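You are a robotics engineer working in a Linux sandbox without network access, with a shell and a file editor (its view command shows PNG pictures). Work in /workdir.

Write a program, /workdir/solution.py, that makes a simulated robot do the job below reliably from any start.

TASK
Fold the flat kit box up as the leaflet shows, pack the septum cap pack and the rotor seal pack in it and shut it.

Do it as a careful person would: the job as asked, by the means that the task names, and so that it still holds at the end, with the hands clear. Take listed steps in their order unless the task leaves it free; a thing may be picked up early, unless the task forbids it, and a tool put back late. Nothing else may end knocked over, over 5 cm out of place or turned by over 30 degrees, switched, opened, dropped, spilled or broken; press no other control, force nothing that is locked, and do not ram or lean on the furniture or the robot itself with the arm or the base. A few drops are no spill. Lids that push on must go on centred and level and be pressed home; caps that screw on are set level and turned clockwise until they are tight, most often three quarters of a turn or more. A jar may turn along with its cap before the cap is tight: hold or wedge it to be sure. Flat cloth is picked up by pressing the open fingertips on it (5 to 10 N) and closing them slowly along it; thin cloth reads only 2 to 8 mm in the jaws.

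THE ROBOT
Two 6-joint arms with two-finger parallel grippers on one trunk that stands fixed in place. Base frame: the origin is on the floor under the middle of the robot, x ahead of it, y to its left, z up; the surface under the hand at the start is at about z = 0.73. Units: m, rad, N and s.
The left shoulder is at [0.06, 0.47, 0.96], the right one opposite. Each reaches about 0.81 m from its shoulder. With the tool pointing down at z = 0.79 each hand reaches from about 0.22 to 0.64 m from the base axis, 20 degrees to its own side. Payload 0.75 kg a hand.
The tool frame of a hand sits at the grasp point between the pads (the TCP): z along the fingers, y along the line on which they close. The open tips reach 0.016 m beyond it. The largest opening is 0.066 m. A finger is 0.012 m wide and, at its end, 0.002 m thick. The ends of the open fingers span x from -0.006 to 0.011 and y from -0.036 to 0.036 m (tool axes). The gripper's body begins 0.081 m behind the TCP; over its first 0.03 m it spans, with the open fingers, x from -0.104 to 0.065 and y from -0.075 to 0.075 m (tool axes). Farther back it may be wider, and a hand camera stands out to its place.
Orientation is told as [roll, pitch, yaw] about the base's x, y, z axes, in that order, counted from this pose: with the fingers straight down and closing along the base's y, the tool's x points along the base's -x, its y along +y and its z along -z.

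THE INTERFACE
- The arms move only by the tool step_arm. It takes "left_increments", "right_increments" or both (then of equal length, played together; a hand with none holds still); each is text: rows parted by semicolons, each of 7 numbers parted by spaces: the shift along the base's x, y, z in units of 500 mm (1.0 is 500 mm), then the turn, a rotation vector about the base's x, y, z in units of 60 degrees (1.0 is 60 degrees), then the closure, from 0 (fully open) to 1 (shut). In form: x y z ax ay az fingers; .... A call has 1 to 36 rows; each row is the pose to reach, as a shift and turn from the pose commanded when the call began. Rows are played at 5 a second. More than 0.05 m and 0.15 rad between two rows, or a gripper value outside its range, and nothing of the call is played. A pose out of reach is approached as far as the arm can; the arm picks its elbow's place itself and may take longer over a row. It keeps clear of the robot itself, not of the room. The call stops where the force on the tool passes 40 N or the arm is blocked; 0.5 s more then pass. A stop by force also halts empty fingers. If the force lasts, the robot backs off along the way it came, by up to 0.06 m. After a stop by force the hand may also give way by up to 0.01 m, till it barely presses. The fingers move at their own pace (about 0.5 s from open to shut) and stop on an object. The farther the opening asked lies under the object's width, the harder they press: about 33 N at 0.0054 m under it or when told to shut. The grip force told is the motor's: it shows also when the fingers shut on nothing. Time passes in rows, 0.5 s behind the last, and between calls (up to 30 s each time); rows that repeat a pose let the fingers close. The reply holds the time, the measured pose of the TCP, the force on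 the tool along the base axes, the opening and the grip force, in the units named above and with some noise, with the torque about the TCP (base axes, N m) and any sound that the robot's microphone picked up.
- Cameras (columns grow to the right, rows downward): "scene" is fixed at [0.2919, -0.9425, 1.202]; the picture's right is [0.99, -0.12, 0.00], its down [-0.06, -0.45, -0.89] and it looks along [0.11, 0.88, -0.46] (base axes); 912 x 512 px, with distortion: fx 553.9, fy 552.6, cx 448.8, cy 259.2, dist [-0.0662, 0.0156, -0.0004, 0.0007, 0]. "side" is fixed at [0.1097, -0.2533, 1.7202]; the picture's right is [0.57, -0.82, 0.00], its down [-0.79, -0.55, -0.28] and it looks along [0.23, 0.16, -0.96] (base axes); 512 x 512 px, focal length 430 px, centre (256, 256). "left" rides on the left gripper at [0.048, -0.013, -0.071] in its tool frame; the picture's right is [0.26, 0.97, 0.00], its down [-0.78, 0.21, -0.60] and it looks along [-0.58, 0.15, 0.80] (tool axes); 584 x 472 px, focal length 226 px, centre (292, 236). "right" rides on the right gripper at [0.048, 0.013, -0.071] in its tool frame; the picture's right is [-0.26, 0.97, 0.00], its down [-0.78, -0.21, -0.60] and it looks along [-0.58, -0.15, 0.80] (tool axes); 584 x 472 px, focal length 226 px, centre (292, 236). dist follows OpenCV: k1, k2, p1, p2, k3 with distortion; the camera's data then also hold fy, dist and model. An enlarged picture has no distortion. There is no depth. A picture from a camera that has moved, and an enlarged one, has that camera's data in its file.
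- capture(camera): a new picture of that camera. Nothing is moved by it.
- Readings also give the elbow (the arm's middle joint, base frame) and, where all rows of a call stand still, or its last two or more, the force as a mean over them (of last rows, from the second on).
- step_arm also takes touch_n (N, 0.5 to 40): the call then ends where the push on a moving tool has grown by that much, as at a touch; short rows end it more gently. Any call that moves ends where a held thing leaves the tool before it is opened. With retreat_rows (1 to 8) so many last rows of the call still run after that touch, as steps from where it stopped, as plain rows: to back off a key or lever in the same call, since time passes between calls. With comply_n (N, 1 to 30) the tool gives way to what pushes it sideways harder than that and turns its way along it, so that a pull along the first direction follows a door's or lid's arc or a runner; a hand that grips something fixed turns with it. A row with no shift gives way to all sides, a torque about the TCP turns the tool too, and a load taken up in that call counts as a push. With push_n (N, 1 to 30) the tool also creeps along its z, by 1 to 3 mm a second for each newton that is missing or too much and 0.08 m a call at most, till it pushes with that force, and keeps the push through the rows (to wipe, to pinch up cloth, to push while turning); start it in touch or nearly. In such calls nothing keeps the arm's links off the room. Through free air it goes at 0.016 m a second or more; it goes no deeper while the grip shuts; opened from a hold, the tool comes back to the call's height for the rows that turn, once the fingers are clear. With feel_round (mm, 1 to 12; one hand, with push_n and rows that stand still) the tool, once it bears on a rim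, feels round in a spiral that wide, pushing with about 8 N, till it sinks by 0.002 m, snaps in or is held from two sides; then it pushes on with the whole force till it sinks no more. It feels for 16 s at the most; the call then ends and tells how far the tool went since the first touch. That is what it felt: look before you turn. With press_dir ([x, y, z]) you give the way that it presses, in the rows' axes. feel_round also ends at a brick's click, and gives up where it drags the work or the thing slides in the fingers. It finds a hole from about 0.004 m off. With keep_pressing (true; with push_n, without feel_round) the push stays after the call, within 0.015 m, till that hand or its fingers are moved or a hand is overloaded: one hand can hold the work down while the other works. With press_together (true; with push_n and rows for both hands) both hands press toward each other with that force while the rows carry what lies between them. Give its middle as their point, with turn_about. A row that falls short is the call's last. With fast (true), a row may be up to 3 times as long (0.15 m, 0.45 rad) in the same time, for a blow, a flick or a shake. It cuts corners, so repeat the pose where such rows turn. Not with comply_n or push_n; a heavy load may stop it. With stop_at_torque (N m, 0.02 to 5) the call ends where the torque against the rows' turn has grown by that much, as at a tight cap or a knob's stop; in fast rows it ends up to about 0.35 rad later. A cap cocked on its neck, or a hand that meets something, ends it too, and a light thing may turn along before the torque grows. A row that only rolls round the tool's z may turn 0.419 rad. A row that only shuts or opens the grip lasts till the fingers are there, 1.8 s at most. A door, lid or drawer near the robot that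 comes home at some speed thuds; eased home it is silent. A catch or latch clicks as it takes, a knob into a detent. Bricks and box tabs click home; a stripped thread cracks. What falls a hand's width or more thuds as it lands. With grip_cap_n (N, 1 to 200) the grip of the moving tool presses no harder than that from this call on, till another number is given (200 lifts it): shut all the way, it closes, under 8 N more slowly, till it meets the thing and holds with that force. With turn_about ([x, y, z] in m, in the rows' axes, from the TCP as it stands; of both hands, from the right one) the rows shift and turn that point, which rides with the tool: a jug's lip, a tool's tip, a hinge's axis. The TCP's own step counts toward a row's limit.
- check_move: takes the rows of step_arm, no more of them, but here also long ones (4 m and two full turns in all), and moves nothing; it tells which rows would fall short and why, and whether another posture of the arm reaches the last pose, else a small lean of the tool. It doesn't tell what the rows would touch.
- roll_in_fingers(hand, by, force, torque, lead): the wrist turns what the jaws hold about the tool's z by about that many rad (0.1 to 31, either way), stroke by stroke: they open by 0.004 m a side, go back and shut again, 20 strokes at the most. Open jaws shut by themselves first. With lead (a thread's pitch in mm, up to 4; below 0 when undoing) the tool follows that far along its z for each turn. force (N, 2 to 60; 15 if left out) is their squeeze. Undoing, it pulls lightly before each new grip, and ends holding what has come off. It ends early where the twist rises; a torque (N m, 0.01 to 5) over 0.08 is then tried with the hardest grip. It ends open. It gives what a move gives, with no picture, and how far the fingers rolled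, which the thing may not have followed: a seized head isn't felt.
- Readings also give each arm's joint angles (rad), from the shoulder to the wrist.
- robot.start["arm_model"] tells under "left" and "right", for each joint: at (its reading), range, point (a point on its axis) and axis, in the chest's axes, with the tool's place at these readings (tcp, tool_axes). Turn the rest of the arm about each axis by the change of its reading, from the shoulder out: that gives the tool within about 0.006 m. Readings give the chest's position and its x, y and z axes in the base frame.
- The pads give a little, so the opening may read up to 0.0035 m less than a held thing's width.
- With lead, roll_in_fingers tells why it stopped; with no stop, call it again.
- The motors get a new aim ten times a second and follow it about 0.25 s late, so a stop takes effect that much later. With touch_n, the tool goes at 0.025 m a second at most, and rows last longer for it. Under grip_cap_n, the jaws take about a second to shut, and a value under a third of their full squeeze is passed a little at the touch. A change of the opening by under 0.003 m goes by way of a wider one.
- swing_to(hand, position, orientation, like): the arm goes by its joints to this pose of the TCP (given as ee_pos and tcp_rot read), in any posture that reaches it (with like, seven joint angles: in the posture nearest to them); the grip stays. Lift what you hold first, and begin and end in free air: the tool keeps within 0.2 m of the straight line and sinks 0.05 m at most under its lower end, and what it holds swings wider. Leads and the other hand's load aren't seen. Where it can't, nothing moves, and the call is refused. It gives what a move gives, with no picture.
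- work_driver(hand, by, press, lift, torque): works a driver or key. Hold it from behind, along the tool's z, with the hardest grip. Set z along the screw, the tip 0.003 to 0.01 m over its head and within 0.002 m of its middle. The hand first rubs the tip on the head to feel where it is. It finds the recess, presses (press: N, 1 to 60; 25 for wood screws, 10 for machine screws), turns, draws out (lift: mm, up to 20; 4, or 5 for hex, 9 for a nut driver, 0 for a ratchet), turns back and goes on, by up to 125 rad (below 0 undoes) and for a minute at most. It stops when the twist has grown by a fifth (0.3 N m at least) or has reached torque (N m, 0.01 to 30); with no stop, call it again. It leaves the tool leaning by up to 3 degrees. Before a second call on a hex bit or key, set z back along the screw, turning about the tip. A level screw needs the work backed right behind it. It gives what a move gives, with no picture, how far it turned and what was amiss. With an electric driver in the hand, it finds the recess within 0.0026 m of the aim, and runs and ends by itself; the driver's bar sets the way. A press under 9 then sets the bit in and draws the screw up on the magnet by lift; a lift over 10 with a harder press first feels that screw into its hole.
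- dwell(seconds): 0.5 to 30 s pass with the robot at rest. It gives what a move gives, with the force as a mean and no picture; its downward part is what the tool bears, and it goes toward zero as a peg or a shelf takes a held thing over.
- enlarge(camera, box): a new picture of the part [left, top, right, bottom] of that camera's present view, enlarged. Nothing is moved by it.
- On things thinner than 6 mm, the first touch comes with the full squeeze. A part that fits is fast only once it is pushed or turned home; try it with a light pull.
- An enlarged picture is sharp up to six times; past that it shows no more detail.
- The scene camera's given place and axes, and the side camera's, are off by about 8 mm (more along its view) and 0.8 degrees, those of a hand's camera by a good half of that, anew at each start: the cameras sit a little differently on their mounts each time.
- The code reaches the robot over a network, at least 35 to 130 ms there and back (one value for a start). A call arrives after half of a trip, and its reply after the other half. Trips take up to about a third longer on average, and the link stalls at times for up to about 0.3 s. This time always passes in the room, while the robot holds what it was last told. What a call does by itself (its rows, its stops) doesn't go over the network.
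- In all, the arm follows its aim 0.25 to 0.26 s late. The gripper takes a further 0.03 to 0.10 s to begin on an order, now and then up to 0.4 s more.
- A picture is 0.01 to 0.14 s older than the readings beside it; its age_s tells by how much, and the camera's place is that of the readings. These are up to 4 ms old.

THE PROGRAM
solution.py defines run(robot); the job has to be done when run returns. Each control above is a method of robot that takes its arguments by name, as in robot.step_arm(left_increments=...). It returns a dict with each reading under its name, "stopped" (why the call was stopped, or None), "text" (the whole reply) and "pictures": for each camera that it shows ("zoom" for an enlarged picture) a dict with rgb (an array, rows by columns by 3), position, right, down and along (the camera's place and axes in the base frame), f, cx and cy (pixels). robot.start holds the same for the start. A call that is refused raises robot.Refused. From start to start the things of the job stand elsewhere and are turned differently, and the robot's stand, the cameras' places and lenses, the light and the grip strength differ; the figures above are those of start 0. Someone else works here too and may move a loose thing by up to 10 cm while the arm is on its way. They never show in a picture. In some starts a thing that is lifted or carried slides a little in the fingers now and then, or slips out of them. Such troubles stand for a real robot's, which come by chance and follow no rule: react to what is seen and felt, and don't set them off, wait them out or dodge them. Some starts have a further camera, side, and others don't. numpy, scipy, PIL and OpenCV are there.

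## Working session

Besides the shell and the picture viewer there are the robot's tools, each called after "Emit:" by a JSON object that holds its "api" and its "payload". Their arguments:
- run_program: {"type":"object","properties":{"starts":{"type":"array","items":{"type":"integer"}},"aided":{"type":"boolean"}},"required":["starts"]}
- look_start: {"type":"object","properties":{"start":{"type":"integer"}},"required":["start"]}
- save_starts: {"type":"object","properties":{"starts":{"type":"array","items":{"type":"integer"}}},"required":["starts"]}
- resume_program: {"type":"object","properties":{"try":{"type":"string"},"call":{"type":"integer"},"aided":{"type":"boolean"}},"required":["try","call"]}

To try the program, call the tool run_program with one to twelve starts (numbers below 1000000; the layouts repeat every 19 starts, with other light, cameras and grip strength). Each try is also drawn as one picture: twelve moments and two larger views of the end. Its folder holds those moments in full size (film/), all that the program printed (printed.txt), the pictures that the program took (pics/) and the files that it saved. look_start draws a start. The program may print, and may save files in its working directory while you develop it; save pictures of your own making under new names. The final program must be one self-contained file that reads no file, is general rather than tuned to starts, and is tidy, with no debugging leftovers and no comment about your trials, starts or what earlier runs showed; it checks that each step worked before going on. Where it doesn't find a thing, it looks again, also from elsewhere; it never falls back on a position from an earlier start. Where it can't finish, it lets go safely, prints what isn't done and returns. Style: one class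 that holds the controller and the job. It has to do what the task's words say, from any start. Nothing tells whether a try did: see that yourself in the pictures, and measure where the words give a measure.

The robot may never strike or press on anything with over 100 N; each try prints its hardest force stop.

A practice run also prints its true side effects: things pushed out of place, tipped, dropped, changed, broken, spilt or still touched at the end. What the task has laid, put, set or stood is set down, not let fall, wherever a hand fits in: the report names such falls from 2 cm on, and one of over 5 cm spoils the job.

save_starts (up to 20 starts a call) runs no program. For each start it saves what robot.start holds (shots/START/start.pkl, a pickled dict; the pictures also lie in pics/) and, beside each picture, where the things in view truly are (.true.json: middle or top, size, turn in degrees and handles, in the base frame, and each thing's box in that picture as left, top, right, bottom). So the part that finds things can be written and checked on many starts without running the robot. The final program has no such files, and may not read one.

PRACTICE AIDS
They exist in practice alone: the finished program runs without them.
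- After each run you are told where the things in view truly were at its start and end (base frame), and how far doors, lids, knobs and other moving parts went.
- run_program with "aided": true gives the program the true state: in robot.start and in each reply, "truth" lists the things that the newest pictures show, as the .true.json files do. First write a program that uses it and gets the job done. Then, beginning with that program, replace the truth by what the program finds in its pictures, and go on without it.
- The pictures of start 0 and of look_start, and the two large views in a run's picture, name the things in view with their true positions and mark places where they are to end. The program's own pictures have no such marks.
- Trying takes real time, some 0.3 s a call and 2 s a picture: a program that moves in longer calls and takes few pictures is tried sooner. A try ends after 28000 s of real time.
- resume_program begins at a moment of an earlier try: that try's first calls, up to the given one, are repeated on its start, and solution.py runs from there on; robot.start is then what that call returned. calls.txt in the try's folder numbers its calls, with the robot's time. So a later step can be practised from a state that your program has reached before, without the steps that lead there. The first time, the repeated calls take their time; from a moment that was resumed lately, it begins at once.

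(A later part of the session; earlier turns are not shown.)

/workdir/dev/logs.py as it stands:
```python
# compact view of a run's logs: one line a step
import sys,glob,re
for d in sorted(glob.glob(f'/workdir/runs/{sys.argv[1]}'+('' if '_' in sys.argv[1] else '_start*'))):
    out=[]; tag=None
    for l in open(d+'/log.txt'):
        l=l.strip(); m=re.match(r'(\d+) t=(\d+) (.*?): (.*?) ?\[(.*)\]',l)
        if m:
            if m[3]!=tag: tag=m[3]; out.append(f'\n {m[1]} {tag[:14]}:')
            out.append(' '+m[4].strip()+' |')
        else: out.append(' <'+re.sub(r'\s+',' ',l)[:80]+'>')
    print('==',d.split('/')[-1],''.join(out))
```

```bash
cd /workdir; cat solution.py; for k in 132 133 134 135 136; do echo "=== $k"; awk '/raise the back/{f=1} f' runs/068_start$k/log.txt | sed -E 's/ [0-9.]+s$//; s/  +/ /g' | cut -c1-150; done
```

```text
import sys,os
sys.path.insert(0,'/workdir/dev')
from droptest import *
def run(robot):
    Dropper(robot,int(os.getcwd().split('start')[-1])).do()
=== 132
491 t=1030 raise the back wall: lid=22 (ERR nw+8) q68 [394. 49. -0.]
505 t=1073 raise the back wall: back=41 (ERR nw+7) q60 [395. 50. -0.]
 PACK sep [473 179 -90]
 TRUE [ 78 128] z 12 tilt 0
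 THERE 0.86 [-1 0]
 DROP sep 40 [48. 36.]
 PACK sep [444 77 91 38 -36 -2] UPSET v4
 TRUE [48 28] z 39 tilt 36
527 t=1111 pack the septum cap pack: (ERR nw+7) q58 [395. 50. -0.]
 PACK sep [444 77 91 39 -36 -1] UPSET v2
 TRUE [48 28] z 39 tilt 36
 PACK sep [429 43 -89]
 TRUE [32 -6] z 15 tilt 0
544 t=1149 pack the septum cap pack: (ERR nw+6) q61 [392. 63. 1.]
 PACK rot [576 179 0]
 TRUE [185 113] z 11 tilt 0
 THERE 0.81 [-1 0]
 DROP rot 25 [-9. 6.]
 PACK rot [375 64 -81] UPSET v8
 TRUE [-17 2] z 14 tilt 0
573 t=1195 pack the rotor seal pack: q59 [392. 63. 1.]
 PACK rot [376 65 -81] UPSET v2
 TRUE [-17 2] z 14 tilt 0
 PACK rot [376 62 -80] UPSET v2
 TRUE [-17 2] z 14 tilt 0
585 t=1209 pack the rotor seal pack: q60 [392. 63. 1.]
 PACK rot [376 64 -81] UPSET v2
 TRUE [-17 1] z 14 tilt 0
 PACK rot [375 63 -81] UPSET v2
 TRUE [-17 1] z 14 tilt 0
597 t=1224 pack the rotor seal pack: nw=93 q61 [392. 63. 1.]
 PACK rot [375 64 -81] UPSET v2
 TRUE [-17 2] z 14 tilt 0
 PACK rot [375 64 -81] UPSET v2
 TRUE [-17 2] z 14 tilt 0
609 t=1238 pack the rotor seal pack: q63 [392. 63. 1.]
 PACK rot [376 63 -81] UPSET v2
 TRUE [-17 2] z 14 tilt 0
 PACK rot [376 63 -81] UPSET v2
 TRUE [-17 2] z 14 tilt 0
621 t=1253 pack the rotor seal pack: q62 [392. 63. 1.]
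639 t=1305 shut the lid: back=89 lid=93 (ERR flap-21) q67 [392. 61. 0.]
ALL DONE
=== 133
427 t=932 raise the back wall: lid=24 q62 [390. 44. -0.]
441 t=975 raise the back wall: back=36 nw=92 q62 [391. 44. -0.]
 PACK sep [474 181 -90]
 TRUE [ 81 136] z 12 tilt 0
 THERE 0.85 [ 0 -1]
 DROP sep 55 [55. 49.]
 PACK sep [476 155 -85] UPSET v4
 TRUE [ 84 112] z 15 tilt 0
469 t=1022 pack the septum cap pack: q60 v6 [443. 145. -0.]
 PACK sep [476 156 -84] UPSET v2
 TRUE [33 10] z 15 tilt 0
 PACK sep [473 145 -91] ERR[ 3. 1. -1.]
 TRUE [27 -1] z 15 tilt 0
485 t=1051 pack the septum cap pack: q62 [439. 145. -1.]
 PACK rot [574 178 -91]
 TRUE [133 33] z 11 tilt 0
 THERE 0.8 [-1 0]
 DROP rot 70 [37. -1.]
 PACK rot [475 142 -91 39 1 -1] UPSET v8
 TRUE [34 -3] z 38 tilt 0
514 t=1098 pack the rotor seal pack: q60 [440. 145. -1.]
 PACK rot [474 142 -90 39 1 12] UPSET v2
 TRUE [34 -3] z 38 tilt 0
 PACK rot [405 147 -90] ERR[ 3. -1. 1.]
 TRUE [-38 2] z 14 tilt 0
530 t=1129 pack the rotor seal pack: q64 [436. 147. 0.]
542 t=1146 shut the lid: q62 [386. 40. -0.]
561 t=1200 shut the lid: back=89 lid=93 flap=62 (ERR flap-24) q69 [386. 37. -2.]
ALL DONE
=== 134
429 t=916 raise the back wall: lid=22 q72 [396. 50. 0.]
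443 t=958 raise the back wall: back=38 lid=27 nw=92 q61 [396. 51. 1.]
 PACK sep [577 182 -1]
 TRUE [184 127] z 12 tilt 0
 THERE 0.86 [ 0 -1]
 DROP sep 70 [87. 40.]
 PACK sep [484 99 -77 37 14 -57] UPSET v4
 TRUE [90 47] z 37 tilt 57
465 t=994 pack the septum cap pack: q65 [384. 46. 4.]
 PACK sep [485 100 -76 38 14 -57] UPSET v2
 TRUE [105 45] z 37 tilt 57
 PACK sep [473 98 -74 34 10 -64] UPSET v2
 TRUE [94 44] z 33 tilt 65
479 t=1016 pack the septum cap pack: q66 [375. 41. 8.]
 PACK sep [473 98 -75 34 8 -65] UPSET v2
 TRUE [106 42] z 33 tilt 65
 PACK sep [462 98 -77] UPSET v2
 TRUE [93 43] z 12 tilt 0
493 t=1037 pack the septum cap pack: q64 [362. 37. 13.]
 PACK sep [462 97 -78] UPSET v2
 TRUE [110 35] z 12 tilt 0
 PACK sep [392 43 -76]
 TRUE [30 -1] z 12 tilt 0
513 t=1075 pack the septum cap pack: nbe=91 q67 v6 [295. -17. 13.]
 PACK sep [392 44 -75]
 TRUE [107 36] z 12 tilt 0
 THERE 0.81 [-2 0]
 TEXT 521 stopped in row 4 (left hand): the arm was blocked (hand on something outside); the commanded pose is now the measured one
 PACK sep [383 19 -71] UPSET v4
 TRUE [94 13] z 12 tilt 0
536 t=1111 pack the septum cap pack: back=29 flap=20 nbe=94 (ERR flap-46) q62 [269. -47. 11.]
 PACK sep [382 18 -71] UPSET v2
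 TRUE [124 41] z 12 tilt 0
 PACK sep [366 52 -70] UPSET v4
 TRUE [115 79] z 12 tilt 0
557 t=1142 pack the septum cap pack: (ERR flap-46) q58 [275. -37. 17.]
 PACK sep [366 53 -70] UPSET v2
 TRUE [114 58] z 12 tilt 0
 PACK sep [348 89 -62] UPSET v4
 TRUE [106 98] z 12 tilt 0
579 t=1169 pack the septum cap pack: lid=21 flap=64 fw=90 q60 [283. -17. 31.]
 PACK sep [347 90 -62] UPSET v2
 TRUE [110 57] z 12 tilt 0
 PACK sep [325 8 -31]
 TRUE [49 -1] z 12 tilt 0
599 t=1209 pack the septum cap pack: back=33 fw=93 nw=88 q58 v6 [ 293. -116. 50.]
 PACK sep [325 9 -31]
 TRUE [115 54] z 12 tilt 0
 FAIL 603 row 3 (left hand): 40 N (the read pack/carry/draw_nearer
615 t=1235 pack the septum cap pack: q60 [ 298. -125. 50.]
 PACK sep [324 8 -31]
 TRUE [119 63] z 12 tilt 0
 THERE 0.83 [-1 0]
 PACK sep [ 320 -102 -41]
 TRUE [32 0] z 15 tilt 0
630 t=1258 pack the septum cap pack: q64 [ 303. -128. 49.]
 PACK rot [469 180 -34]
 TRUE [340 77] z 11 tilt 0
 PACK rot [437 201 -34] v2
 TRUE [336 116] z 11 tilt 0
644 t=1277 pack the rotor seal pack: q62 [ 303. -128. 49.]
 PACK rot [437 202 -34]
 TRUE [336 116] z 11 tilt 0
 PACK rot [441 158 -34] v2
 TRUE [306 84] z 11 tilt 0
659 t=1296 pack the rotor seal pack: q63 [ 303. -128. 49.]
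 PACK rot [442 159 -34]
 TRUE [306 84] z 11 tilt 0
 PACK rot [437 197 -34] v2
 TRUE [332 112] z 11 tilt 0
674 t=1315 pack the rotor seal pack: q62 [ 303. -128. 49.]
 PACK rot [437 196 -34]
 TRUE [332 112] z 11 tilt 0
 PACK rot [443 153 -33] v4
 TRUE [304 79] z 11 tilt 0
692 t=1340 pack the rotor seal pack: q61 [ 303. -128. 49.]
 PACK rot [444 153 -34]
 TRUE [304 80] z 11 tilt 0
 PACK rot [436 191 -35] v2
 TRUE [326 112] z 11 tilt 0
707 t=1359 pack the rotor seal pack: q62 [ 303. -128. 49.]
 PACK rot [434 192 -33]
 TRUE [326 111] z 11 tilt 0
 PACK rot [446 151 -33] v2
 TRUE [304 75] z 11 tilt 0
722 t=1377 pack the rotor seal pack: q64 [ 303. -128. 49.]
 PACK rot [448 151 -33]
 TRUE [303 75] z 11 tilt 0
 PACK rot [416 177 -32] v2
 TRUE [302 114] z 11 tilt 0
736 t=1395 pack the rotor seal pack: q62 [ 303. -128. 49.]
 PACK rot [416 176 -33]
 TRUE [303 114] z 11 tilt 0
 PACK rot [457 160 -34] v2
 TRUE [318 74] z 11 tilt 0
751 t=1414 pack the rotor seal pack: q61 [ 304. -128. 49.]
 PACK rot [458 159 -34]
 TRUE [318 74] z 11 tilt 0
 PACK rot [425 185 -33] v2
 TRUE [315 116] z 11 tilt 0
765 t=1432 pack the rotor seal pack: q63 [ 304. -128. 49.]
 PACK rot [424 185 -34]
 TRUE [315 116] z 11 tilt 0
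 PACK rot [449 160 -34] v2
 TRUE [312 79] z 11 tilt 0
779 t=1450 pack the rotor seal pack: q60 [ 304. -128. 49.]
NOT DONE pack the rotor seal pack
=== 135
487 t=964 raise the back wall: lid=25 (ERR nw+7) q64 [389. 47. 1.]
501 t=1006 raise the back wall: back=40 q61 [391. 46. 1.]
 PACK sep [476 181 -89]
 TRUE [ 86 134] z 12 tilt 0
 THERE 0.88 [-1 -1]
 DROP sep 85 [69. 75.]
 PACK sep [435 213 -72] UPSET v4
 TRUE [ 46 165] z 12 tilt 180
523 t=1041 pack the septum cap pack: q69 [391. 45. 1.]
 PACK sep [434 213 -71] UPSET v2
 TRUE [ 46 166] z 12 tilt 180
 PACK sep [428 46 -90]
 TRUE [34 1] z 15 tilt 180
539 t=1068 pack the septum cap pack: q64 [396. 44. -0.]
 PACK rot [575 178 0]
 TRUE [177 135] z 11 tilt 0
 THERE 0.78 [-2 2]
 DROP rot 40 [ 4. 14.]
 PACK rot [386 57 90 34 -13 37] UPSET v6 ERR[11. 1. -6.]
 TRUE [-21 12] z 24 tilt 90
564 t=1106 pack the rotor seal pack: nw=94 q67 [396. 45. -0.]
 PACK rot [386 58 -88 34 15 -34] UPSET v2 ERR[11. 2. -5.]
 TRUE [-21 12] z 24 tilt 90
 PACK rot [376 57 96 35 -18 -88] UPSET v2
 TRUE [-21 12] z 24 tilt 90
576 t=1120 pack the rotor seal pack: q68 [396. 45. -0.]
 PACK rot [382 57 -84 28 2 -68] UPSET v2 ERR[ 7. 1. -1.]
 TRUE [-21 11] z 24 tilt 90
 PACK rot [344 52 -83] UPSET v4
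 TRUE [-54 8] z 14 tilt 180
594 t=1145 pack the rotor seal pack: q66 [394. 46. -0.]
 PACK rot [344 52 -83] UPSET v2
 TRUE [-52 7] z 14 tilt 180
 PACK rot [371 51 -88] ERR[8. 0. 2.]
 TRUE [-31 5] z 14 tilt 180
610 t=1175 pack the rotor seal pack: q64 [422. 46. 0.]
 PACK rot [369 49 -86] ERR[ 6. -2. 3.]
 TRUE [-59 5] z 14 tilt 180
 PACK rot [391 45 -98] v2 ERR[ 4. -1. -4.]
 TRUE [-35 0] z 14 tilt 180
622 t=1193 pack the rotor seal pack: q60 [421. 44. 3.]
634 t=1208 shut the lid: q64 [381. 43. -0.]
653 t=1260 shut the lid: back=92 lid=87 (ERR flap-22) q67 [383. 37. -3.]
ALL DONE
=== 136
373 t=841 raise the back wall: lid=25 q68 [395. 46. 1.]
387 t=883 raise the back wall: back=37 q61 [395. 47. 1.]
 PACK sep [472 182 -90]
 TRUE [ 78 133] z 12 tilt 0
 THERE 0.85 [ 0 -1]
 DROP sep 110 [ 72. 102.]
 PACK sep [469 152 -91 40 -42 -2] UPSET v4
 TRUE [ 74 104] z 39 tilt 41
409 t=920 pack the septum cap pack: q59 [395. 47. 1.]
 PACK sep [469 152 -90 38 -40 -2] UPSET v2
 TRUE [ 74 105] z 39 tilt 41
 PACK sep [423 44 -89]
 TRUE [28 -2] z 15 tilt 0
425 t=949 pack the septum cap pack: q62 [395. 53. 0.]
 PACK rot [605 124 -53]
 TRUE [211 70] z 11 tilt 0
 THERE 0.82 [ 1 -1]
 DROP rot 110 [76. 7.]
 PACK rot [459 59 88 40 3 -46] UPSET v12
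 TRUE [65 5] z 38 tilt 42
462 t=1004 pack the rotor seal pack: q56 [402. 54. -1.]
 PACK rot [459 58 90 39 1 -47] UPSET v2
 TRUE [58 5] z 38 tilt 42
 PACK rot [457 59 -89 42 2 42] UPSET v2
 TRUE [58 5] z 38 tilt 42
474 t=1019 pack the rotor seal pack: nw=90 q58 [402. 54. -1.]
 PACK rot [459 60 88 40 3 -45] UPSET v2
 TRUE [58 5] z 38 tilt 42
 PACK rot [458 59 90 40 0 -45] UPSET v2
 TRUE [58 5] z 38 tilt 42
486 t=1034 pack the rotor seal pack: q57 [402. 54. -1.]
 PACK rot [459 59 90 40 2 -43] UPSET v2
 TRUE [58 5] z 38 tilt 42
 PACK rot [458 58 -90 40 -2 48] UPSET v2
 TRUE [58 5] z 38 tilt 42
498 t=1048 pack the rotor seal pack: q58 [402. 54. -1.]
 PACK rot [459 58 90 41 0 -45] UPSET v2
 TRUE [58 5] z 38 tilt 42
 PACK rot [458 59 -87 43 3 42] UPSET v2 ERR[-2. 1. 3.]
 TRUE [58 5] z 38 tilt 42
510 t=1063 pack the rotor seal pack: q57 [402. 54. -1.]
 PACK rot [459 59 89 41 0 -43] UPSET v2
 TRUE [58 5] z 38 tilt 42
 PACK rot [458 59 89 40 2 -49] UPSET v2
 TRUE [58 5] z 38 tilt 42
522 t=1078 pack the rotor seal pack: q57 [402. 54. -1.]
 PACK rot [459 59 -91 40 -2 44] UPSET v2
 TRUE [58 5] z 38 tilt 42
 PACK rot [458 59 -88 42 2 43] UPSET v2
 TRUE [58 5] z 38 tilt 42
534 t=1092 pack the rotor seal pack: q57 [402. 54. -1.]
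 PACK rot [457 59 90 41 -2 -46] UPSET v2
 TRUE [58 5] z 38 tilt 42
 PACK rot [458 59 -91 40 -1 41] UPSET v2
 TRUE [58 5] z 38 tilt 42
546 t=1107 pack the rotor seal pack: q57 [402. 55. -1.]
 PACK rot [458 59 90 40 1 -45] UPSET v2
 TRUE [58 4] z 38 tilt 42
 PACK rot [459 59 -90 40 -1 45] UPSET v2
 TRUE [58 4] z 38 tilt 42
558 t=1122 pack the rotor seal pack: q57 [402. 54. -1.]
 PACK rot [459 59 -90 40 -2 44] UPSET v2
 TRUE [58 5] z 38 tilt 42
 PACK rot [458 59 -89 41 0 43] UPSET v2
 TRUE [58 5] z 38 tilt 42
570 t=1136 pack the rotor seal pack: q58 [402. 54. -1.]
NOT DONE pack the rotor seal pack
```

```bash
cd /workdir; for k in 137 138 139 140 141; do echo "=== $k"; awk '/raise the back/{f=1} f' runs/068_start$k/log.txt | sed -E 's/ [0-9.]+s$//; s/  +/ /g' | cut -c1-150 | grep -v "^ THERE" | awk '{printf "%s%s", $0, (/^ PACK/ ? " " : "\n")}' | head -48; done; grep -h FAIL runs/068_start*/log.txt
```

```text
=== 137
409 t=860 raise the back wall: lid=21 fbe=92 q68 [391. 47. -0.]
423 t=901 raise the back wall: back=39 nw=91 q58 [393. 47. 0.]
 PACK sep [578 180 0]  TRUE [187 129] z 12 tilt 0
 DROP sep 300 [185. 132.]
 PACK sep [581 176 0] UPSET v2  TRUE [188 126] z 12 tilt 0
441 t=930 pack the septum cap pack: nbe=90 q63 [393. 48. 0.]
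 PACK sep [581 176 0] UPSET v2  TRUE [189 126] z 12 tilt 0
 PACK sep [422 46 -91]  TRUE [28 -1] z 15 tilt 0
457 t=958 pack the septum cap pack: q63 [393. 47. 0.]
 PACK rot [471 179 -35]  TRUE [ 79 130] z 11 tilt 0
 DROP rot 130 [54. 96.]
 PACK rot [449 145 -37 38 -34 -38] UPSET v4  TRUE [55 97] z 39 tilt 46
479 t=989 pack the rotor seal pack: q59 [393. 47. -0.]
 PACK rot [449 144 -37 37 -32 -34] UPSET v2  TRUE [55 97] z 39 tilt 46
 PACK rot [444 150 -44 21 0 88] UPSET v2  TRUE [ 51 103] z 21 tilt 90
495 t=1014 pack the rotor seal pack: q64 [393. 44. -1.]
 PACK rot [443 151 -45 20 0 89] UPSET v2  TRUE [ 50 107] z 21 tilt 90
 PACK rot [463 170 -44] UPSET v4  TRUE [ 68 126] z 11 tilt 180
513 t=1037 pack the rotor seal pack: q64 [393. 44. -1.]
 PACK rot [464 170 -44] UPSET v2  TRUE [ 68 126] z 11 tilt 180
 PACK rot [361 46 -91]  TRUE [-35 4] z 14 tilt 180
529 t=1063 pack the rotor seal pack: q60 [390. 43. -2.]
548 t=1115 shut the lid: back=88 lid=94 (ERR flap-22) q72 [391. 42. -4.]
ALL DONE
=== 138
443 t=948 raise the back wall: lid=27 q67 [395. 50. 0.]
457 t=990 raise the back wall: back=40 q60 [393. 52. -0.]
 PACK sep [574 180 0]  TRUE [179 131] z 12 tilt 0
 DROP sep 48 [69. 27.]
 PACK sep [577 182 0] UPSET v2  TRUE [183 131] z 12 tilt 0
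477 t=1028 pack the septum cap pack: q62 [394. 52. -0.]
 PACK sep [576 181 -1] UPSET v2  TRUE [182 131] z 12 tilt 0
 PACK sep [423 52 -89]  TRUE [26 2] z 15 tilt 0
493 t=1058 pack the septum cap pack: q63 [394. 52. -0.]
 PACK rot [469 183 -35]  TRUE [ 74 133] z 11 tilt 0
 DROP rot 60 [10. 42.]
 PACK rot [390 80 -68 52 16 6] UPSET v4  TRUE [-4 29] z 50 tilt 19
515 t=1095 pack the rotor seal pack: q60 [394. 52. -0.]
 PACK rot [391 81 -69 51 17 7] UPSET v2  TRUE [-4 29] z 50 tilt 19
 PACK rot [367 47 -89] ERR[ 5. -3. -0.]  TRUE [-31 -2] z 14 tilt 0
531 t=1123 pack the rotor seal pack: q59 [392. 53. 1.]
549 t=1175 shut the lid: back=88 lid=92 (ERR flap-22) q73 [393. 51. -1.]
ALL DONE
=== 139
473 t=988 raise the back wall: lid=23 q66 [388. 40. -1.]
487 t=1031 raise the back wall: back=38 lid=27 q55 [390. 41. -0.]
 PACK sep [472 199 -96]  TRUE [ 80 159] z 12 tilt 0
 DROP sep 62 [56. 56.]
 PACK sep [481 170 -92 28 21 5] UPSET v4 ERR[-3. 1. 5.]  TRUE [ 92 130] z 15 tilt 0
515 t=1078 pack the septum cap pack: q51 v6 [427. 161. -7.]
 PACK sep [482 169 -93 26 19 5] UPSET v2 ERR[-1. -0. 4.]  TRUE [55 16] z 15 tilt 0
 PACK sep [479 168 -90 26 18 9] UPSET v2 ERR[-2. -0. 5.]  TRUE [52 14] z 15 tilt 0
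535 t=1124 pack the septum cap pack: q53 [424. 157. -5.]
 PACK sep [479 168 -91 24 18 4] UPSET v2 ERR[-1. -1. 4.]  TRUE [55 16] z 15 tilt 0
 PACK sep [469 171 -87 27 21 7] UPSET v2 ERR[-3. -1. 6.]  TRUE [46 18] z 15 tilt 0
555 t=1174 pack the septum cap pack: q54 [416. 158. -3.]
 PACK sep [467 171 -85 27 21 13] UPSET v2 ERR[-5. -1. 7.]  TRUE [55 17] z 15 tilt 0
 PACK sep [468 170 -85 27 20 13] UPSET v2 ERR[-3. -1. 8.]  TRUE [55 17] z 15 tilt 0
567 t=1194 pack the septum cap pack: back=35 q56 [415. 158. -3.]
 PACK sep [467 171 -85 28 21 10] UPSET v2 ERR[-4. -0. 8.]  TRUE [55 16] z 15 tilt 0
 PACK sep [467 171 -85 27 21 10] UPSET v2 ERR[-4. -0. 8.]  TRUE [55 16] z 15 tilt 0
579 t=1216 pack the septum cap pack: q56 [415. 158. -3.]
 PACK sep [468 170 -86 28 21 5] UPSET v2 ERR[-3. -1. 7.]  TRUE [55 17] z 15 tilt 0
 PACK sep [445 157 -98]  TRUE [27 1] z 15 tilt 0
595 t=1259 pack the septum cap pack: lid=20 fbe=78 nw=90 q57 [385. 145. -6.]
 PACK sep [446 157 83] ERR[ 4. -1. -1.]  TRUE [55 19] z 15 tilt 0
 PACK sep [437 157 88 28 -21 -5] UPSET v2 ERR[-2. -0. 5.]  TRUE [52 18] z 15 tilt 0
616 t=1321 pack the septum cap pack: q59 [383. 149. -7.]
 PACK sep [437 157 88 26 -18 -9] UPSET v2 ERR[-2. -0. 5.]  TRUE [55 15] z 15 tilt 0
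 PACK sep [425 144 -99] ERR[10. -2. -3.]  TRUE [33 1] z 19 tilt 9
645 t=1384 pack the septum cap pack: (ERR x-87 y-9 yaw-182 back+13 flap+8 fbe-12) q59 v12 [383. 149. -7.]
 FAIL 645 the box is not seen look/look
669 t=1423 pack the septum cap pack: (ERR x-87 y-9 yaw-181 back+14 flap+8 fbe-12) q59 v12 [383. 149. -7.]
 FAIL 669 the box is not seen look/look
NOT DONE pack the septum cap pack
=== 140
394 t=842 raise the back wall: lid=23 q67 [391. 41. 0.]
408 t=884 raise the back wall: back=39 nw=90 q58 [391. 41. 1.]
 PACK sep [472 179 -89]  TRUE [ 83 135] z 12 tilt 0
 DROP sep 0 [30. -0.]
 PACK sep [422 40 -90] UPSET v4  TRUE [31 -2] z 15 tilt 0
430 t=926 pack the septum cap pack: fw=92 q57 [392. 41. 1.]
 PACK sep [423 39 -90] UPSET v2  TRUE [31 -2] z 15 tilt 0
 PACK sep [423 37 -88]  TRUE [29 -2] z 15 tilt 0
446 t=956 pack the septum cap pack: q59 [389. 43. 2.]
 PACK rot [578 180 3]  TRUE [193 132] z 11 tilt 0
 DROP rot 0 [-32. -0.]
 PACK rot [360 44 -88] UPSET v6  TRUE [-31 2] z 14 tilt 0
471 t=995 pack the rotor seal pack: q57 [388. 42. 2.]
 PACK rot [360 45 -87] UPSET v2  TRUE [-30 3] z 14 tilt 0
 PACK rot [359 33 -90]  TRUE [-33 -5] z 14 tilt 0
487 t=1024 pack the rotor seal pack: q60 [387. 42. 2.]
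506 t=1076 shut the lid: back=88 lid=97 (ERR flap-19) q63 [388. 38. -0.]
ALL DONE
=== 141
457 t=932 raise the back wall: lid=26 q65 [389. 41. 0.]
471 t=974 raise the back wall: back=36 q59 [390. 40. 0.]
 PACK sep [445 342 -86]  TRUE [ 55 302] z 12 tilt 0
 DROP sep 20 [38. 15.]
 PACK sep [426 54 -91] UPSET v6  TRUE [35 14] z 15 tilt 0
496 t=1016 pack the septum cap pack: nw=91 q61 [390. 41. 0.]
 PACK sep [426 54 -89] UPSET v2  TRUE [35 14] z 15 tilt 0
 PACK sep [428 43 -90] UPSET v2  TRUE [37 2] z 15 tilt 0
510 t=1039 pack the septum cap pack: q62 [392. 41. 0.]
 PACK sep [428 44 -90] UPSET v2  TRUE [35 2] z 15 tilt 0
 PACK sep [423 45 -89] UPSET v2  TRUE [29 4] z 15 tilt 0
524 t=1060 pack the septum cap pack: q62 [390. 43. -0.]
 PACK sep [422 44 -90] UPSET v2  TRUE [31 2] z 15 tilt 0
 PACK sep [416 39 -90]  TRUE [24 -2] z 15 tilt 0
540 t=1086 pack the septum cap pack: q63 [388. 44. 0.]
 PACK rot [470 181 -35]  TRUE [ 82 137] z 11 tilt 0
 DROP rot 50 [ 5. 34.]
 PACK rot [392 73 -74 50 18 7] UPSET v4  TRUE [ 4 29] z 51 tilt 19
562 t=1120 pack the rotor seal pack: q62 [388. 44. 0.]
 PACK rot [391 74 -74 51 18 4] UPSET v2  TRUE [ 4 28] z 51 tilt 19
 PACK rot [352 45 94]  TRUE [-38 1] z 14 tilt 0
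578 t=1146 pack the rotor seal pack: q61 [383. 46. 2.]
598 t=1199 shut the lid: back=82 lid=7 (ERR back+30 lid-45 flap+37) q45 [387. 40. 0.]
618 t=1258 shut the lid: (ERR back+31 lid-45 flap+39) q48 [390. 22. -1.]
 FAIL 627 row 1 (right hand): 40 N (the rea shut/tuck_flap/insist
642 t=1321 shut the lid: back=51 lid=53 fw=90 (ERR flap-15) q56 [385. 27. -2.]
660 t=1371 shut the lid: back=88 lid=93 (ERR flap-22) q66 [387. 21. -3.]
ALL DONE
   FAIL 342 row 8 (right hand):  40 N (the rea fold_on_lid/crease
   FAIL 204 row 14 (right hand):  40 N (the re fold_ear/flatten_ear
   FAIL 603 row 3 (left hand):  40 N (the read pack/carry/draw_nearer
   FAIL 97 row 5 (right hand):  40 N (the rea fold_side/crease
   FAIL 123 row 5 (right hand):  40 N (the rea fold_side/crease
   FAIL 152 row 1 (right hand):  40 N (the rea fold_side/turn_over/insist
   FAIL 182 row 1 (right hand):  42 N (the rea fold_side/turn_over/insist
   FAIL 221 row 1 (right hand):  40 N (the rea fold_side/turn_over/insist
   FAIL 404 row 2 (right hand):  42 N (the rea fold_on_lid/crease
   FAIL 441 row 3 (right hand):  40 N (the rea fold_on_lid/crease
   FAIL 166 row 28 (right hand):  40 N (the re fold_side/turn_over
   FAIL 210 row 27 (right hand):  40 N (the re fold_side/turn_over
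   FAIL 425 row 11 (right hand):  40 N (the re fold_on_lid/crease
   FAIL 645 the box is not seen look/look
   FAIL 669 the box is not seen look/look
   FAIL 253 row 11 (left hand):  40 N (the rea fold_front/crease
   FAIL 627 row 1 (right hand):  40 N (the rea shut/tuck_flap/insist
```

```bash
cd /workdir; for k in 133 139; do echo "== $k"; grep -n "DROP sep" runs/068_start$k/trace.txt | head -1 | cut -d: -f1 | { read n; sed -n "$((n-7)),$((n+9))p" runs/068_start$k/trace.txt | sed -E 's/dR\[[^]]*\] //; s/  +/ /g' | cut -c1-170; }; done; echo; echo == 140;  awk '/DROP rot/{f=1} f' runs/068_start140/trace.txt | sed -E 's/dR\[[^]]*\] //; s/  +/ /g' | grep -E "carry|set_down|TRUE" | cut -c1-170 | head -14; echo == 141;  awk '/DROP sep/{f=1} /DROP rot/{f=0} f' runs/068_start141/trace.txt | sed -E 's/dR\[[^]]*\] //; s/  +/ /g' | grep -E "carry|set_down|TRUE|ease" | cut -c1-170 | head -40
```

```text
== 133
444 carry/travel l at[82 138 52] e[-4 -1 -3] F4 w66.0/66.0 g0 box[0 -2] 
# THERE 0.85 [ 0 -1]
446 pack/carry l at[82 138 6] e[0 0 1] F4 w66.0/66.0 g0 box[0 -2] 
447 pack/carry l at[82 138 6] e[1 1 -1] F4 w47.2/0.0 g11 box[0 -2] 
448 pack/carry l at[55 49 68] e[-1 -1 1] F14 w47.2/0.0 g12 box[0 -2] 
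449 pack/carry l at[55 49 68] e[0 -1 1] F14 w60.2/60.0 g0 box[0 -2] 
450 pack/carry l at[55 49 68] e[0 -1 1] F15 w46.9/0.0 g16 box[0 -2] 
# DROP sep 55 [55. 49.]
451 carry/set_down l at[82 138 68] e[1 1 1] F16 w46.9/0.0 g15 box[27 87] back=35
452 carry/set_down l at[82 138 5] e[3 -4 16] F30 w47.1/0.0 g16 box[43 94] 
453 pack/carry l at[82 138 80] e[1 0 1] F8 w57.1/57.0 g0 box[50 100] 
454 locate/see_pack l at[56 125 102] e[0 0 -2] F14 w66.3/66.0 g0 box[50 100] 
456 locate/see_pack l at[95 183 102] e[0 -2 0] F8 w66.3/66.0 g0 box[50 100] 
458 locate/see_pack l at[57 100 102] e[0 -3 1] F12 w66.3/66.0 g0 box[50 100] 
460 locate/see_pack l at[99 156 102] e[1 -2 0] F6 w66.3/66.0 g0 box[50 100] 
# PACK sep [476 155 -85] UPSET v4
# TRUE [ 84 112] z 15 tilt 0
== 139
490 carry/travel l at[80 160 52] e[-2 2 -2] F5 w65.9/66.0 g0 box[0 -1] 
# THERE 0.86 [ 0 -1]
492 pack/carry l at[80 160 6] e[-3 1 -3] F11 w65.9/66.0 g0 box[0 -1] 
493 pack/carry l at[80 160 6] e[1 -1 -2] F4 w47.0/0.0 g16 box[0 -1] 
494 pack/carry l at[56 56 68] e[-2 0 -1] F13 w47.0/0.0 g16 box[0 -1] 
495 pack/carry l at[56 56 68] e[-1 -1 1] F11 w59.8/60.0 g0 box[0 0] 
496 pack/carry l at[56 56 68] e[0 0 0] F5 w47.0/0.0 g16 box[0 0] 
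# DROP sep 62 [56. 56.]
497 carry/set_down l at[80 160 68] e[2 -5 0] F15 w47.0/0.0 g15 box[26 101] 
498 carry/set_down l at[89 152 50] e[0 0 0] F4 w47.3/47.3 g16 box[30 118] tilt1 back=36 lid=26
499 pack/carry l at[89 152 80] e[2 2 8] F8 w57.2/57.0 g0 box[36 119] 
500 locate/see_pack l at[54 147 102] e[3 4 7] F10 w66.1/66.0 g0 box[36 119] 
502 locate/see_pack l at[92 205 102] e[5 5 12] F10 w66.1/66.0 g0 box[36 119] 
504 locate/see_pack l at[62 118 102] e[3 3 9] F11 w66.1/66.0 g0 box[36 119] 
506 locate/see_pack l at[103 175 102] e[5 4 10] F11 w66.1/66.0 g0 box[36 119] 
# PACK sep [481 170 -92 28 21 5] UPSET v4 ERR[-3. 1. 5.]
# TRUE [ 92 130] z 15 tilt 0

== 140
456 pack/carry l at[-32 0 97] e[3 1 0] F9 w51.2/51.0 g0 box[0 0] 
# TRUE [-31 2] z 14 tilt 0
# TRUE [-30 3] z 14 tilt 0
476 carry/travel l at[-28 4 71] e[1 -2 2] F13 w52.0/52.0 g0 box[1 0] 
477 pack/carry l at[-28 4 5] e[-2 3 -1] F10 w51.9/52.0 g0 box[1 0] 
478 pack/carry l at[-28 4 5] e[0 3 -2] F6 w40.7/0.0 g16 box[-1 0] 
479 carry/set_down l at[-32 0 67] e[0 3 -4] F4 w40.7/0.0 g16 box[-1 0] 
480 carry/set_down l at[-32 0 7] e[0 -1 3] F3 w40.7/0.0 g16 box[-1 0] 
481 pack/carry l at[-32 0 80] e[0 -3 3] F8 w50.7/51.0 g0 box[-1 0] 
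# TRUE [-33 -5] z 14 tilt 0
== 141
481 pack/carry l at[38 15 98] e[-2 -1 -2] F7 w57.0/57.0 g0 box[-1 0] 
# TRUE [35 14] z 15 tilt 0
# TRUE [35 14] z 15 tilt 0
501 ease_off_wall/travel l at[36 40 41] e[-2 0 -4] F5 w31.1/31.3 g0 box[-1 -1] 
502 carry/ease_off_wall l at[36 35 97] e[-2 0 -1] F7 w47.7/47.2 g0 box[1 -1] 
# TRUE [37 2] z 15 tilt 0
# TRUE [35 2] z 15 tilt 0
515 ease_off_wall/travel l at[60 4 40] e[0 0 -1] F5 w26.0/25.3 g0 box[-1 -1] 
516 carry/ease_off_wall l at[57 4 96] e[1 -4 3] F7 w36.2/36.2 g0 box[-2 1] 
# TRUE [29 4] z 15 tilt 0
# TRUE [31 2] z 15 tilt 0
529 carry/travel l at[32 2 82] e[1 -2 3] F17 w58.3/58.0 g0 box[0 -1] 
530 pack/carry l at[32 2 16] e[-1 1 -1] F4 w58.3/58.0 g0 box[0 -1] 
531 pack/carry l at[32 2 16] e[-1 1 -1] F9 w46.9/0.0 g13 box[-1 -1] 
532 carry/set_down l at[30 0 78] e[2 1 -2] F16 w46.9/0.0 g13 box[-4 0] 
533 carry/set_down l at[30 0 18] e[-5 0 -3] F4 w46.9/0.0 g13 box[-4 0] 
534 pack/carry l at[30 0 80] e[-2 -3 0] F8 w57.1/57.0 g0 box[-4 0] 
# TRUE [24 -2] z 15 tilt 0
# TRUE [ 82 137] z 11 tilt 0
543 carry/travel l at[84 137 51] e[-5 1 0] F5 w66.1/66.0 g0 box[-1 -1] 
545 pack/carry l at[84 137 5] e[-1 1 -2] F10 w66.1/66.0 g0 box[-1 -1] 
546 pack/carry l at[84 137 5] e[1 1 -1] F4 w40.7/0.0 g13 box[-1 -1] 
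547 pack/carry l at[5 34 67] e[1 -2 2] F10 w40.7/0.0 g12 box[-1 -1] 
548 pack/carry l at[5 34 67] e[0 -1 2] F1 w59.6/60.0 g0 box[-1 -1] 
549 pack/carry l at[5 34 67] e[1 -2 3] F2 w0.1/0.0 g5 box[-1 -1] 
```

```bash
cd /workdir; python dev/logs.py 068 | sed -E 's/ q[0-9]+//g' | awk '/^== /{print; next} /raise the back|pack the|shut the/{next} {print}' | sed -E 's/<PACK[^>]*>//g; s/<THERE[^>]*>//g; s/<TEXT[^>]*click[^>]*>/ck/g; s/<TEXT[^>]*>//g; s/  +/ /g' | awk '/^== 068_start135/{f=1} /^== 068_start136/{f=0} f' | cut -c1-700; echo; sed -E 's/dR\[[^]]*\] //; s/  +/ /g' runs/068_start135/trace.txt | awk '$1>=90 && $1<=222 && $1!="#"' | grep -vE "overlook|stand_aside|withdraw" | cut -c1-150 | head -70
```

```text
== 068_start135 
 44 survey: | |
 94 far side up: | <FAIL 97 row 5 (right hand): 40 N (the rea fold_side/crease> | | <FAIL 123 row 5 (right hand): 40 N (the rea fold_side/crease> | fs=5 | <FAIL 152 row 1 (right hand): 40 N (the rea fold_side/turn_over/insist> fs=87 ffe=-36 fbe=-38 | | <FAIL 182 row 1 (right hand): 42 N (the rea fold_side/turn_over/insist> fs=94 ffe=-41 fbe=-42 |
 206 near side up: | ns=17 | <FAIL 221 row 1 (right hand): 40 N (the rea fold_side/turn_over/insist> ns=83 nfe=-33 nbe=-34 | ns=91 nfe=-39 nbe=-40 |
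 253 far back ear i: | fs=88 fbe=96 |
 276 near back ear : ns=87 nbe=96 |
 288 far front ear : ffe=91 |
 299 near front ear: nfe=90 |
 312 front: in=8 fbe=92 | top=4 in=38 | front=44 in=28 | ck front=90 top=94 in=88 nbe=93 |
 368 far wing up: top=90 | | fw=8 | fw=96 | <FAIL 404 row 2 (right hand): 42 N (the rea fold_on_lid/crease>
 416 flap up: flap=17 | flap=68 |
 437 near wing up: | <FAIL 441 row 3 (right hand): 40 N (the rea fold_on_lid/crease> | nw=17 | nw=98 |

90 slide_box/drag l at[24 202 76] e[1 -2 1] F6 w20.6/20.0 g0 r at[ -2 -109 76] e[1 -1 -2] dR[-0. 0.9 -0.4] F7 w19.7/20.0 g0 box[19 42] 
96 crease/travel r at[100 -32 8] e[-2 -3 -1] F4 w65.5/66.0 g0 box[0 0] 
97 fold_side/crease r at[99 -35 2] e[0 0 0] F8 w64.3/64.3 g0 box[0 0] 
110 slide_box/travel l at[ 0 140 15] e[-2 2 0] F9 w20.5/20.0 g0 box[0 1] 
111 bring_box/slide_box l at[ 0 140 6] e[1 -4 1] F21 w20.5/20.0 g1 box[0 0] 
112 slide_box/travel r at[ 0 -170 15] e[-1 -2 0] F6 w19.8/20.0 g0 box[0 0] 
113 bring_box/slide_box r at[ 0 -170 6] e[1 1 0] F14 w20.3/20.0 g1 box[0 0] 
114 slide_box/drag l at[-2 158 6] e[-4 -4 0] F10 w19.8/20.0 g0 r at[-15 -151 6] e[4 -6 0] dR[-0.5 -0.4 -0.9] F9 w19.2/20.0 g0 box[-8 13] 
115 slide_box/drag l at[ 5 165 6] e[-10 -6 1] F11 w20.3/20.0 g0 r at[-20 -142 6] e[ 8 -11 0] dR[-0.6 -0.6 -1.3] F12 w19.9/20.0 g0 box[-7 17] 
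116 slide_box/drag l at[-5 159 76] e[0 0 -3] F6 w20.4/20.0 g0 r at[-12 -152 76] e[1 2 -2] dR[0. 0.5 0.3] F8 w19.6/20.0 g0 box[-7 18] 
122 crease/travel r at[100 -32 8] e[-2 1 0] F5 w65.8/66.0 g0 box[0 0] 
123 fold_side/crease r at[100 -30 5] e[0 0 0] F7 w65.0/65.0 g0 box[2 2] fbe=2
137 crease/travel r at[100 -32 8] e[0 0 -2] F5 w65.7/65.7 g0 box[0 0] 
138 fold_side/crease r at[100 -32 1] e[1 1 0] F27 w64.3/65.7 g0 box[0 0] 
139 fold_side/crease r at[98 -32 1] e[5 -1 1] F13 w60.6/0.0 g9 box[2 0] 
140 fold_side/crease r at[95 -32 20] e[-10 -4 -9] F8 w27.4/0.0 g0 box[2 -2] fs=6
141 fold_side/crease r at[95 -32 50] e[-4 -4 -4] F10 w65.9/66.0 g0 box[-6 -3] 
146 hold/travel l at[-18 55 16] e[2 0 0] F9 w66.1/66.1 g0 box[1 1] 
147 fold_side/hold l at[-18 55 7] e[1 -1 1] F28 w66.1/66.1 g0 box[1 0] 
148 turn_over/travel r at[101 -32 13] e[-2 -1 0] F5 w65.9/66.0 g0 box[1 -1] 
149 fold_side/turn_over r at[101 -32 4] e[-2 -3 0] F13 w65.6/66.0 g0 box[1 -1] 
150 fold_side/turn_over r at[30 -32 15] e[5 -1 10] F25 w33.2/34.1 g0 box[-1 -2] fs=147 ffe=-26 fbe=-26
151 turn_over/insist r at[30 -32 15] e[3 -1 6] F33 w33.0/34.1 g0 box[-1 -2] fs=153 ffe=-46 fbe=-46
152 turn_over/insist r at[32 -33 18] e[0 0 0] F6 w33.2/33.2 g0 box[-1 -2] fs=159 ffe=-75 fbe=-75
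166 lead_box/travel r at[84 -15 34] e[-2 -2 -2] F5 w43.6/44.0 g0 box[0 0] 
167 bring_box/lead_box r at[82 -15 28] e[-1 -3 -3] F14 w2.1/0.0 g25 box[-3 2] fs=89
168 bring_box/lead_box r at[91 -1 31] e[2 1 0] F16 w2.0/0.0 g25 box[8 14] tilt2 
169 lead_box/insist r at[91 -1 31] e[2 1 0] F6 w2.0/0.0 g26 box[8 14] tilt2 
170 lead_box/insist r at[91 -1 31] e[0 1 -2] F10 w2.0/0.0 g25 box[5 13] tilt1 
171 bring_box/lead_box r at[91 -1 28] e[1 2 0] F7 w2.0/0.0 g25 box[7 14] tilt1 
172 bring_box/lead_box r at[91 -1 88] e[-4 -2 0] F6 w30.0/30.0 g0 box[7 14] fs=86
177 hold/travel l at[-18 55 16] e[0 -1 0] F10 w66.1/66.1 g0 box[0 0] 
178 fold_side/hold l at[-18 55 7] e[2 0 1] F29 w66.1/66.1 g0 box[0 0] 
179 turn_over/travel r at[58 -32 48] e[0 -1 4] F8 w65.7/66.0 g0 box[0 0] fs=82
180 fold_side/turn_over r at[30 -32 15] e[-8 5 5] F30 w32.3/34.1 g0 box[1 0] fs=162 ffe=-79 fbe=-79
181 turn_over/insist r at[30 -32 15] e[-7 5 5] F36 w31.1/34.1 g0 box[1 0] 
182 turn_over/insist r at[23 -27 22] e[0 0 0] F7 w33.1/33.1 g0 box[1 0] fs=160
196 lead_box/travel r at[79 -15 34] e[-2 -1 -3] F5 w44.3/44.0 g0 box[0 0] 
197 bring_box/lead_box r at[82 -15 28] e[0 0 3] F15 w2.3/0.0 g25 box[-2 1] tilt1 fs=90
198 bring_box/lead_box r at[131 -20 31] e[2 -2 1] F17 w2.3/0.0 g26 box[50 -1] tilt1 
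199 lead_box/insist r at[131 -20 31] e[2 -1 1] F8 w2.3/0.0 g25 box[51 -1] tilt1 
200 lead_box/insist r at[131 -20 31] e[1 0 1] F4 w2.3/0.0 g25 box[50 1] tilt1 
201 bring_box/lead_box r at[131 -20 28] e[2 3 3] F5 w2.3/0.0 g25 box[52 3] tilt1 
202 bring_box/lead_box r at[131 -20 88] e[-1 0 -5] F7 w29.9/30.0 g0 box[52 3] 
208 crease/travel r at[-100 -32 8] e[-4 2 -2] F4 w65.9/66.0 g0 box[-1 0] 
209 fold_side/crease r at[-100 -32 1] e[-3 1 1] F18 w65.5/66.0 g0 box[-1 0] 
210 fold_side/crease r at[-98 -32 1] e[-6 0 1] F23 w51.7/0.0 g9 box[-3 1] 
211 fold_side/crease r at[-97 -32 20] e[-3 1 -1] F33 w44.2/0.0 g9 box[-2 1] ns=42
212 fold_side/crease r at[-97 -32 50] e[0 -1 -2] F17 w65.6/66.0 g0 box[0 2] ns=17
217 hold/travel l at[18 55 16] e[-2 1 -2] F13 w66.1/66.1 g0 box[0 1] 
218 fold_side/hold l at[18 55 7] e[3 -1 1] F24 w66.1/66.1 g0 box[1 0] 
219 turn_over/travel r at[-100 -32 14] e[-1 1 2] F5 w65.6/66.0 g0 box[1 0] 
220 fold_side/turn_over r at[-31 -32 17] e[0 -2 7] F33 w35.7/34.7 g4 box[3 -1] ns=147 nfe=-27 nbe=-27
221 turn_over/insist r at[-27 -34 19] e[0 0 0] F4 w36.9/36.9 g0 box[3 0] ns=158 nfe=-70 nbe=-70
```

```bash
cd /workdir; sed -E 's/dR\[[^]]*\] //g; s/  +/ /g' runs/068_start141/trace.txt | awk '$1>=579 && $1<=660 && $1!="#"' | grep -vE "overlook|stand_aside|withdraw" | cut -c1-190 | head -50
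```

```text
579 hold/travel l at[34 65 64] e[-2 3 -3] F4 w29.8/30.0 g0 box[0 -1] 
580 brace/hold l at[34 65 55] e[-1 1 -2] F23 w29.7/30.0 g0 box[0 -1] 
581 sweep_lid/travel r at[-30 -192 53] e[-1 -1 4] F8 w30.0/30.0 g0 box[0 -1] 
582 tuck_flap/sweep_lid r at[-30 -4 106] e[0 -1 -5] F12 w29.7/30.0 g0 box[1 -1] lid=55
583 shut/tuck_flap l at[20 111 103] e[-1 1 -1] F12 w29.8/30.0 g0 box[1 -1] back=90
584 shut/tuck_flap r at[-30 8 90] e[1 -1 -5] F11 w29.9/30.0 g0 box[1 1] lid=68
585 shut/tuck_flap l at[20 53 82] e[2 -1 3] F11 w29.7/30.0 g0 box[0 -6] back=85 lid=76 flap=73
586 tuck_flap/insist l at[20 53 82] e[3 -4 3] F7 w29.7/30.0 g0 box[0 -8] 
587 tuck_flap/insist l at[20 53 82] e[-1 -4 1] F4 w29.7/30.0 g0 box[-1 -9] flap=71
588 shut/tuck_flap l at[20 63 64] e[-11 -1 -4] F10 w29.8/30.0 g0 r at[-30 15 70] e[-1 1 -2] F13 w30.2/30.0 g0 box[-1 -10] back=90 lid=83 flap=54
589 shut/tuck_flap l at[20 108 95] e[-7 4 -5] F12 w29.8/30.0 g0 box[-1 -10] 
590 achieve/shut r at[-30 18 53] e[2 4 5] F18 w30.2/30.0 g0 box[1 -6] lid=88 flap=3
591 achieve/shut r at[-30 18 68] e[-1 1 -5] F7 w30.0/30.0 g0 box[0 -6] flap=26
599 hold/travel l at[34 65 64] e[-4 4 -5] F4 w30.1/30.0 g0 box[-1 -1] fbe=88
600 brace/hold l at[34 65 55] e[1 1 -2] F23 w30.0/30.0 g0 box[-1 -1] 
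601 sweep_lid/travel r at[-30 -146 72] e[-3 -2 -6] F4 w29.9/30.0 g0 box[-1 -2] 
602 tuck_flap/sweep_lid r at[-30 -4 106] e[1 1 3] F11 w29.9/30.0 g0 box[0 -2] lid=62
603 shut/tuck_flap l at[20 111 103] e[-3 2 -2] F12 w30.0/30.0 g0 box[-1 -2] back=82
604 shut/tuck_flap r at[-30 8 90] e[2 1 3] F12 w29.6/30.0 g0 box[-1 -2] back=85 lid=71
605 shut/tuck_flap l at[20 51 82] e[-2 -5 3] F9 w30.0/30.0 g0 box[-2 -19] lid=74 flap=60
606 tuck_flap/insist l at[20 51 82] e[-2 -4 0] F6 w29.9/30.0 g0 box[-2 -20] flap=57
607 tuck_flap/insist l at[20 51 82] e[0 -2 0] F2 w30.0/30.0 g0 box[-2 -20] flap=53
608 shut/tuck_flap l at[20 63 64] e[-4 3 -1] F10 w30.0/30.0 g0 r at[-30 15 70] e[2 2 5] F9 w29.8/30.0 g0 box[-2 -20] in=92 back=88 lid=83 flap=41
609 shut/tuck_flap l at[20 108 95] e[2 9 -3] F14 w30.0/30.0 g0 box[-2 -20] 
610 achieve/shut r at[-30 18 53] e[3 4 6] F20 w29.8/30.0 g0 box[-1 -19] back=91 lid=88 flap=2
611 achieve/shut r at[-30 18 68] e[1 3 5] F12 w30.1/30.0 g0 box[-1 -19] lid=82 flap=25
619 hold/travel l at[34 65 64] e[4 11 -2] F5 w29.8/30.0 g0 box[-1 -1] 
620 brace/hold l at[34 65 55] e[-1 0 -1] F25 w30.9/30.0 g2 box[-1 -2] top=87
621 sweep_lid/travel r at[-30 -145 73] e[0 2 0] F3 w29.9/30.0 g0 box[-1 -2] 
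622 tuck_flap/sweep_lid r at[-30 -4 106] e[2 -1 4] F11 w29.9/30.0 g0 box[-1 -2] lid=62 fw=91
623 shut/tuck_flap l at[20 111 103] e[-3 -2 -3] F12 w30.1/30.0 g0 box[-1 -2] back=82
624 shut/tuck_flap r at[-30 8 90] e[2 0 4] F12 w29.9/30.0 g0 box[-1 -2] back=84 lid=71
625 shut/tuck_flap l at[20 49 82] e[16 20 -8] F20 w29.3/30.0 g0 box[5 -9] flap=59
626 tuck_flap/insist l at[20 49 82] e[16 19 -7] F19 w28.4/30.0 g0 box[6 -9] lid=68 flap=64
627 tuck_flap/insist l at[4 35 79] e[0 0 0] F1 w29.8/29.8 g0 box[-10 12] lid=64 flap=146
643 hold/travel l at[34 65 64] e[-1 2 1] F5 w29.8/30.0 g0 box[-1 -1] 
644 brace/hold l at[34 65 55] e[1 1 -3] F25 w29.6/30.0 g0 box[0 -2] 
645 sweep_lid/travel r at[-30 -163 67] e[0 -1 -3] F4 w30.1/30.0 g0 box[0 -2] 
646 tuck_flap/sweep_lid r at[-30 -4 106] e[1 -2 0] F11 w30.1/30.0 g0 box[0 -2] lid=62
647 shut/tuck_flap l at[20 111 103] e[-2 -1 -5] F13 w30.2/30.0 g0 box[0 -2] back=82
648 shut/tuck_flap r at[-30 8 90] e[2 -1 2] F11 w30.1/30.0 g0 box[0 -2] back=85 lid=72
649 shut/tuck_flap l at[20 48 82] e[1 -2 -1] F12 w30.2/30.0 g0 box[0 -3] flap=117
650 shut/tuck_flap l at[20 63 64] e[-7 -6 -2] F14 w30.2/30.0 g0 r at[-30 15 70] e[4 -1 2] F11 w30.1/30.0 g0 box[2 -5] back=87 lid=83 flap=92
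651 shut/tuck_flap l at[20 108 95] e[-2 -1 -6] F13 w30.2/30.0 g0 box[2 -5] 
652 achieve/shut r at[-30 18 53] e[3 -1 -2] F11 w30.1/30.0 g0 box[2 -6] back=88 lid=95 flap=85 ns=90
653 achieve/shut r at[-30 18 68] e[0 0 3] F17 w30.1/30.0 g0 box[2 -6] 
```

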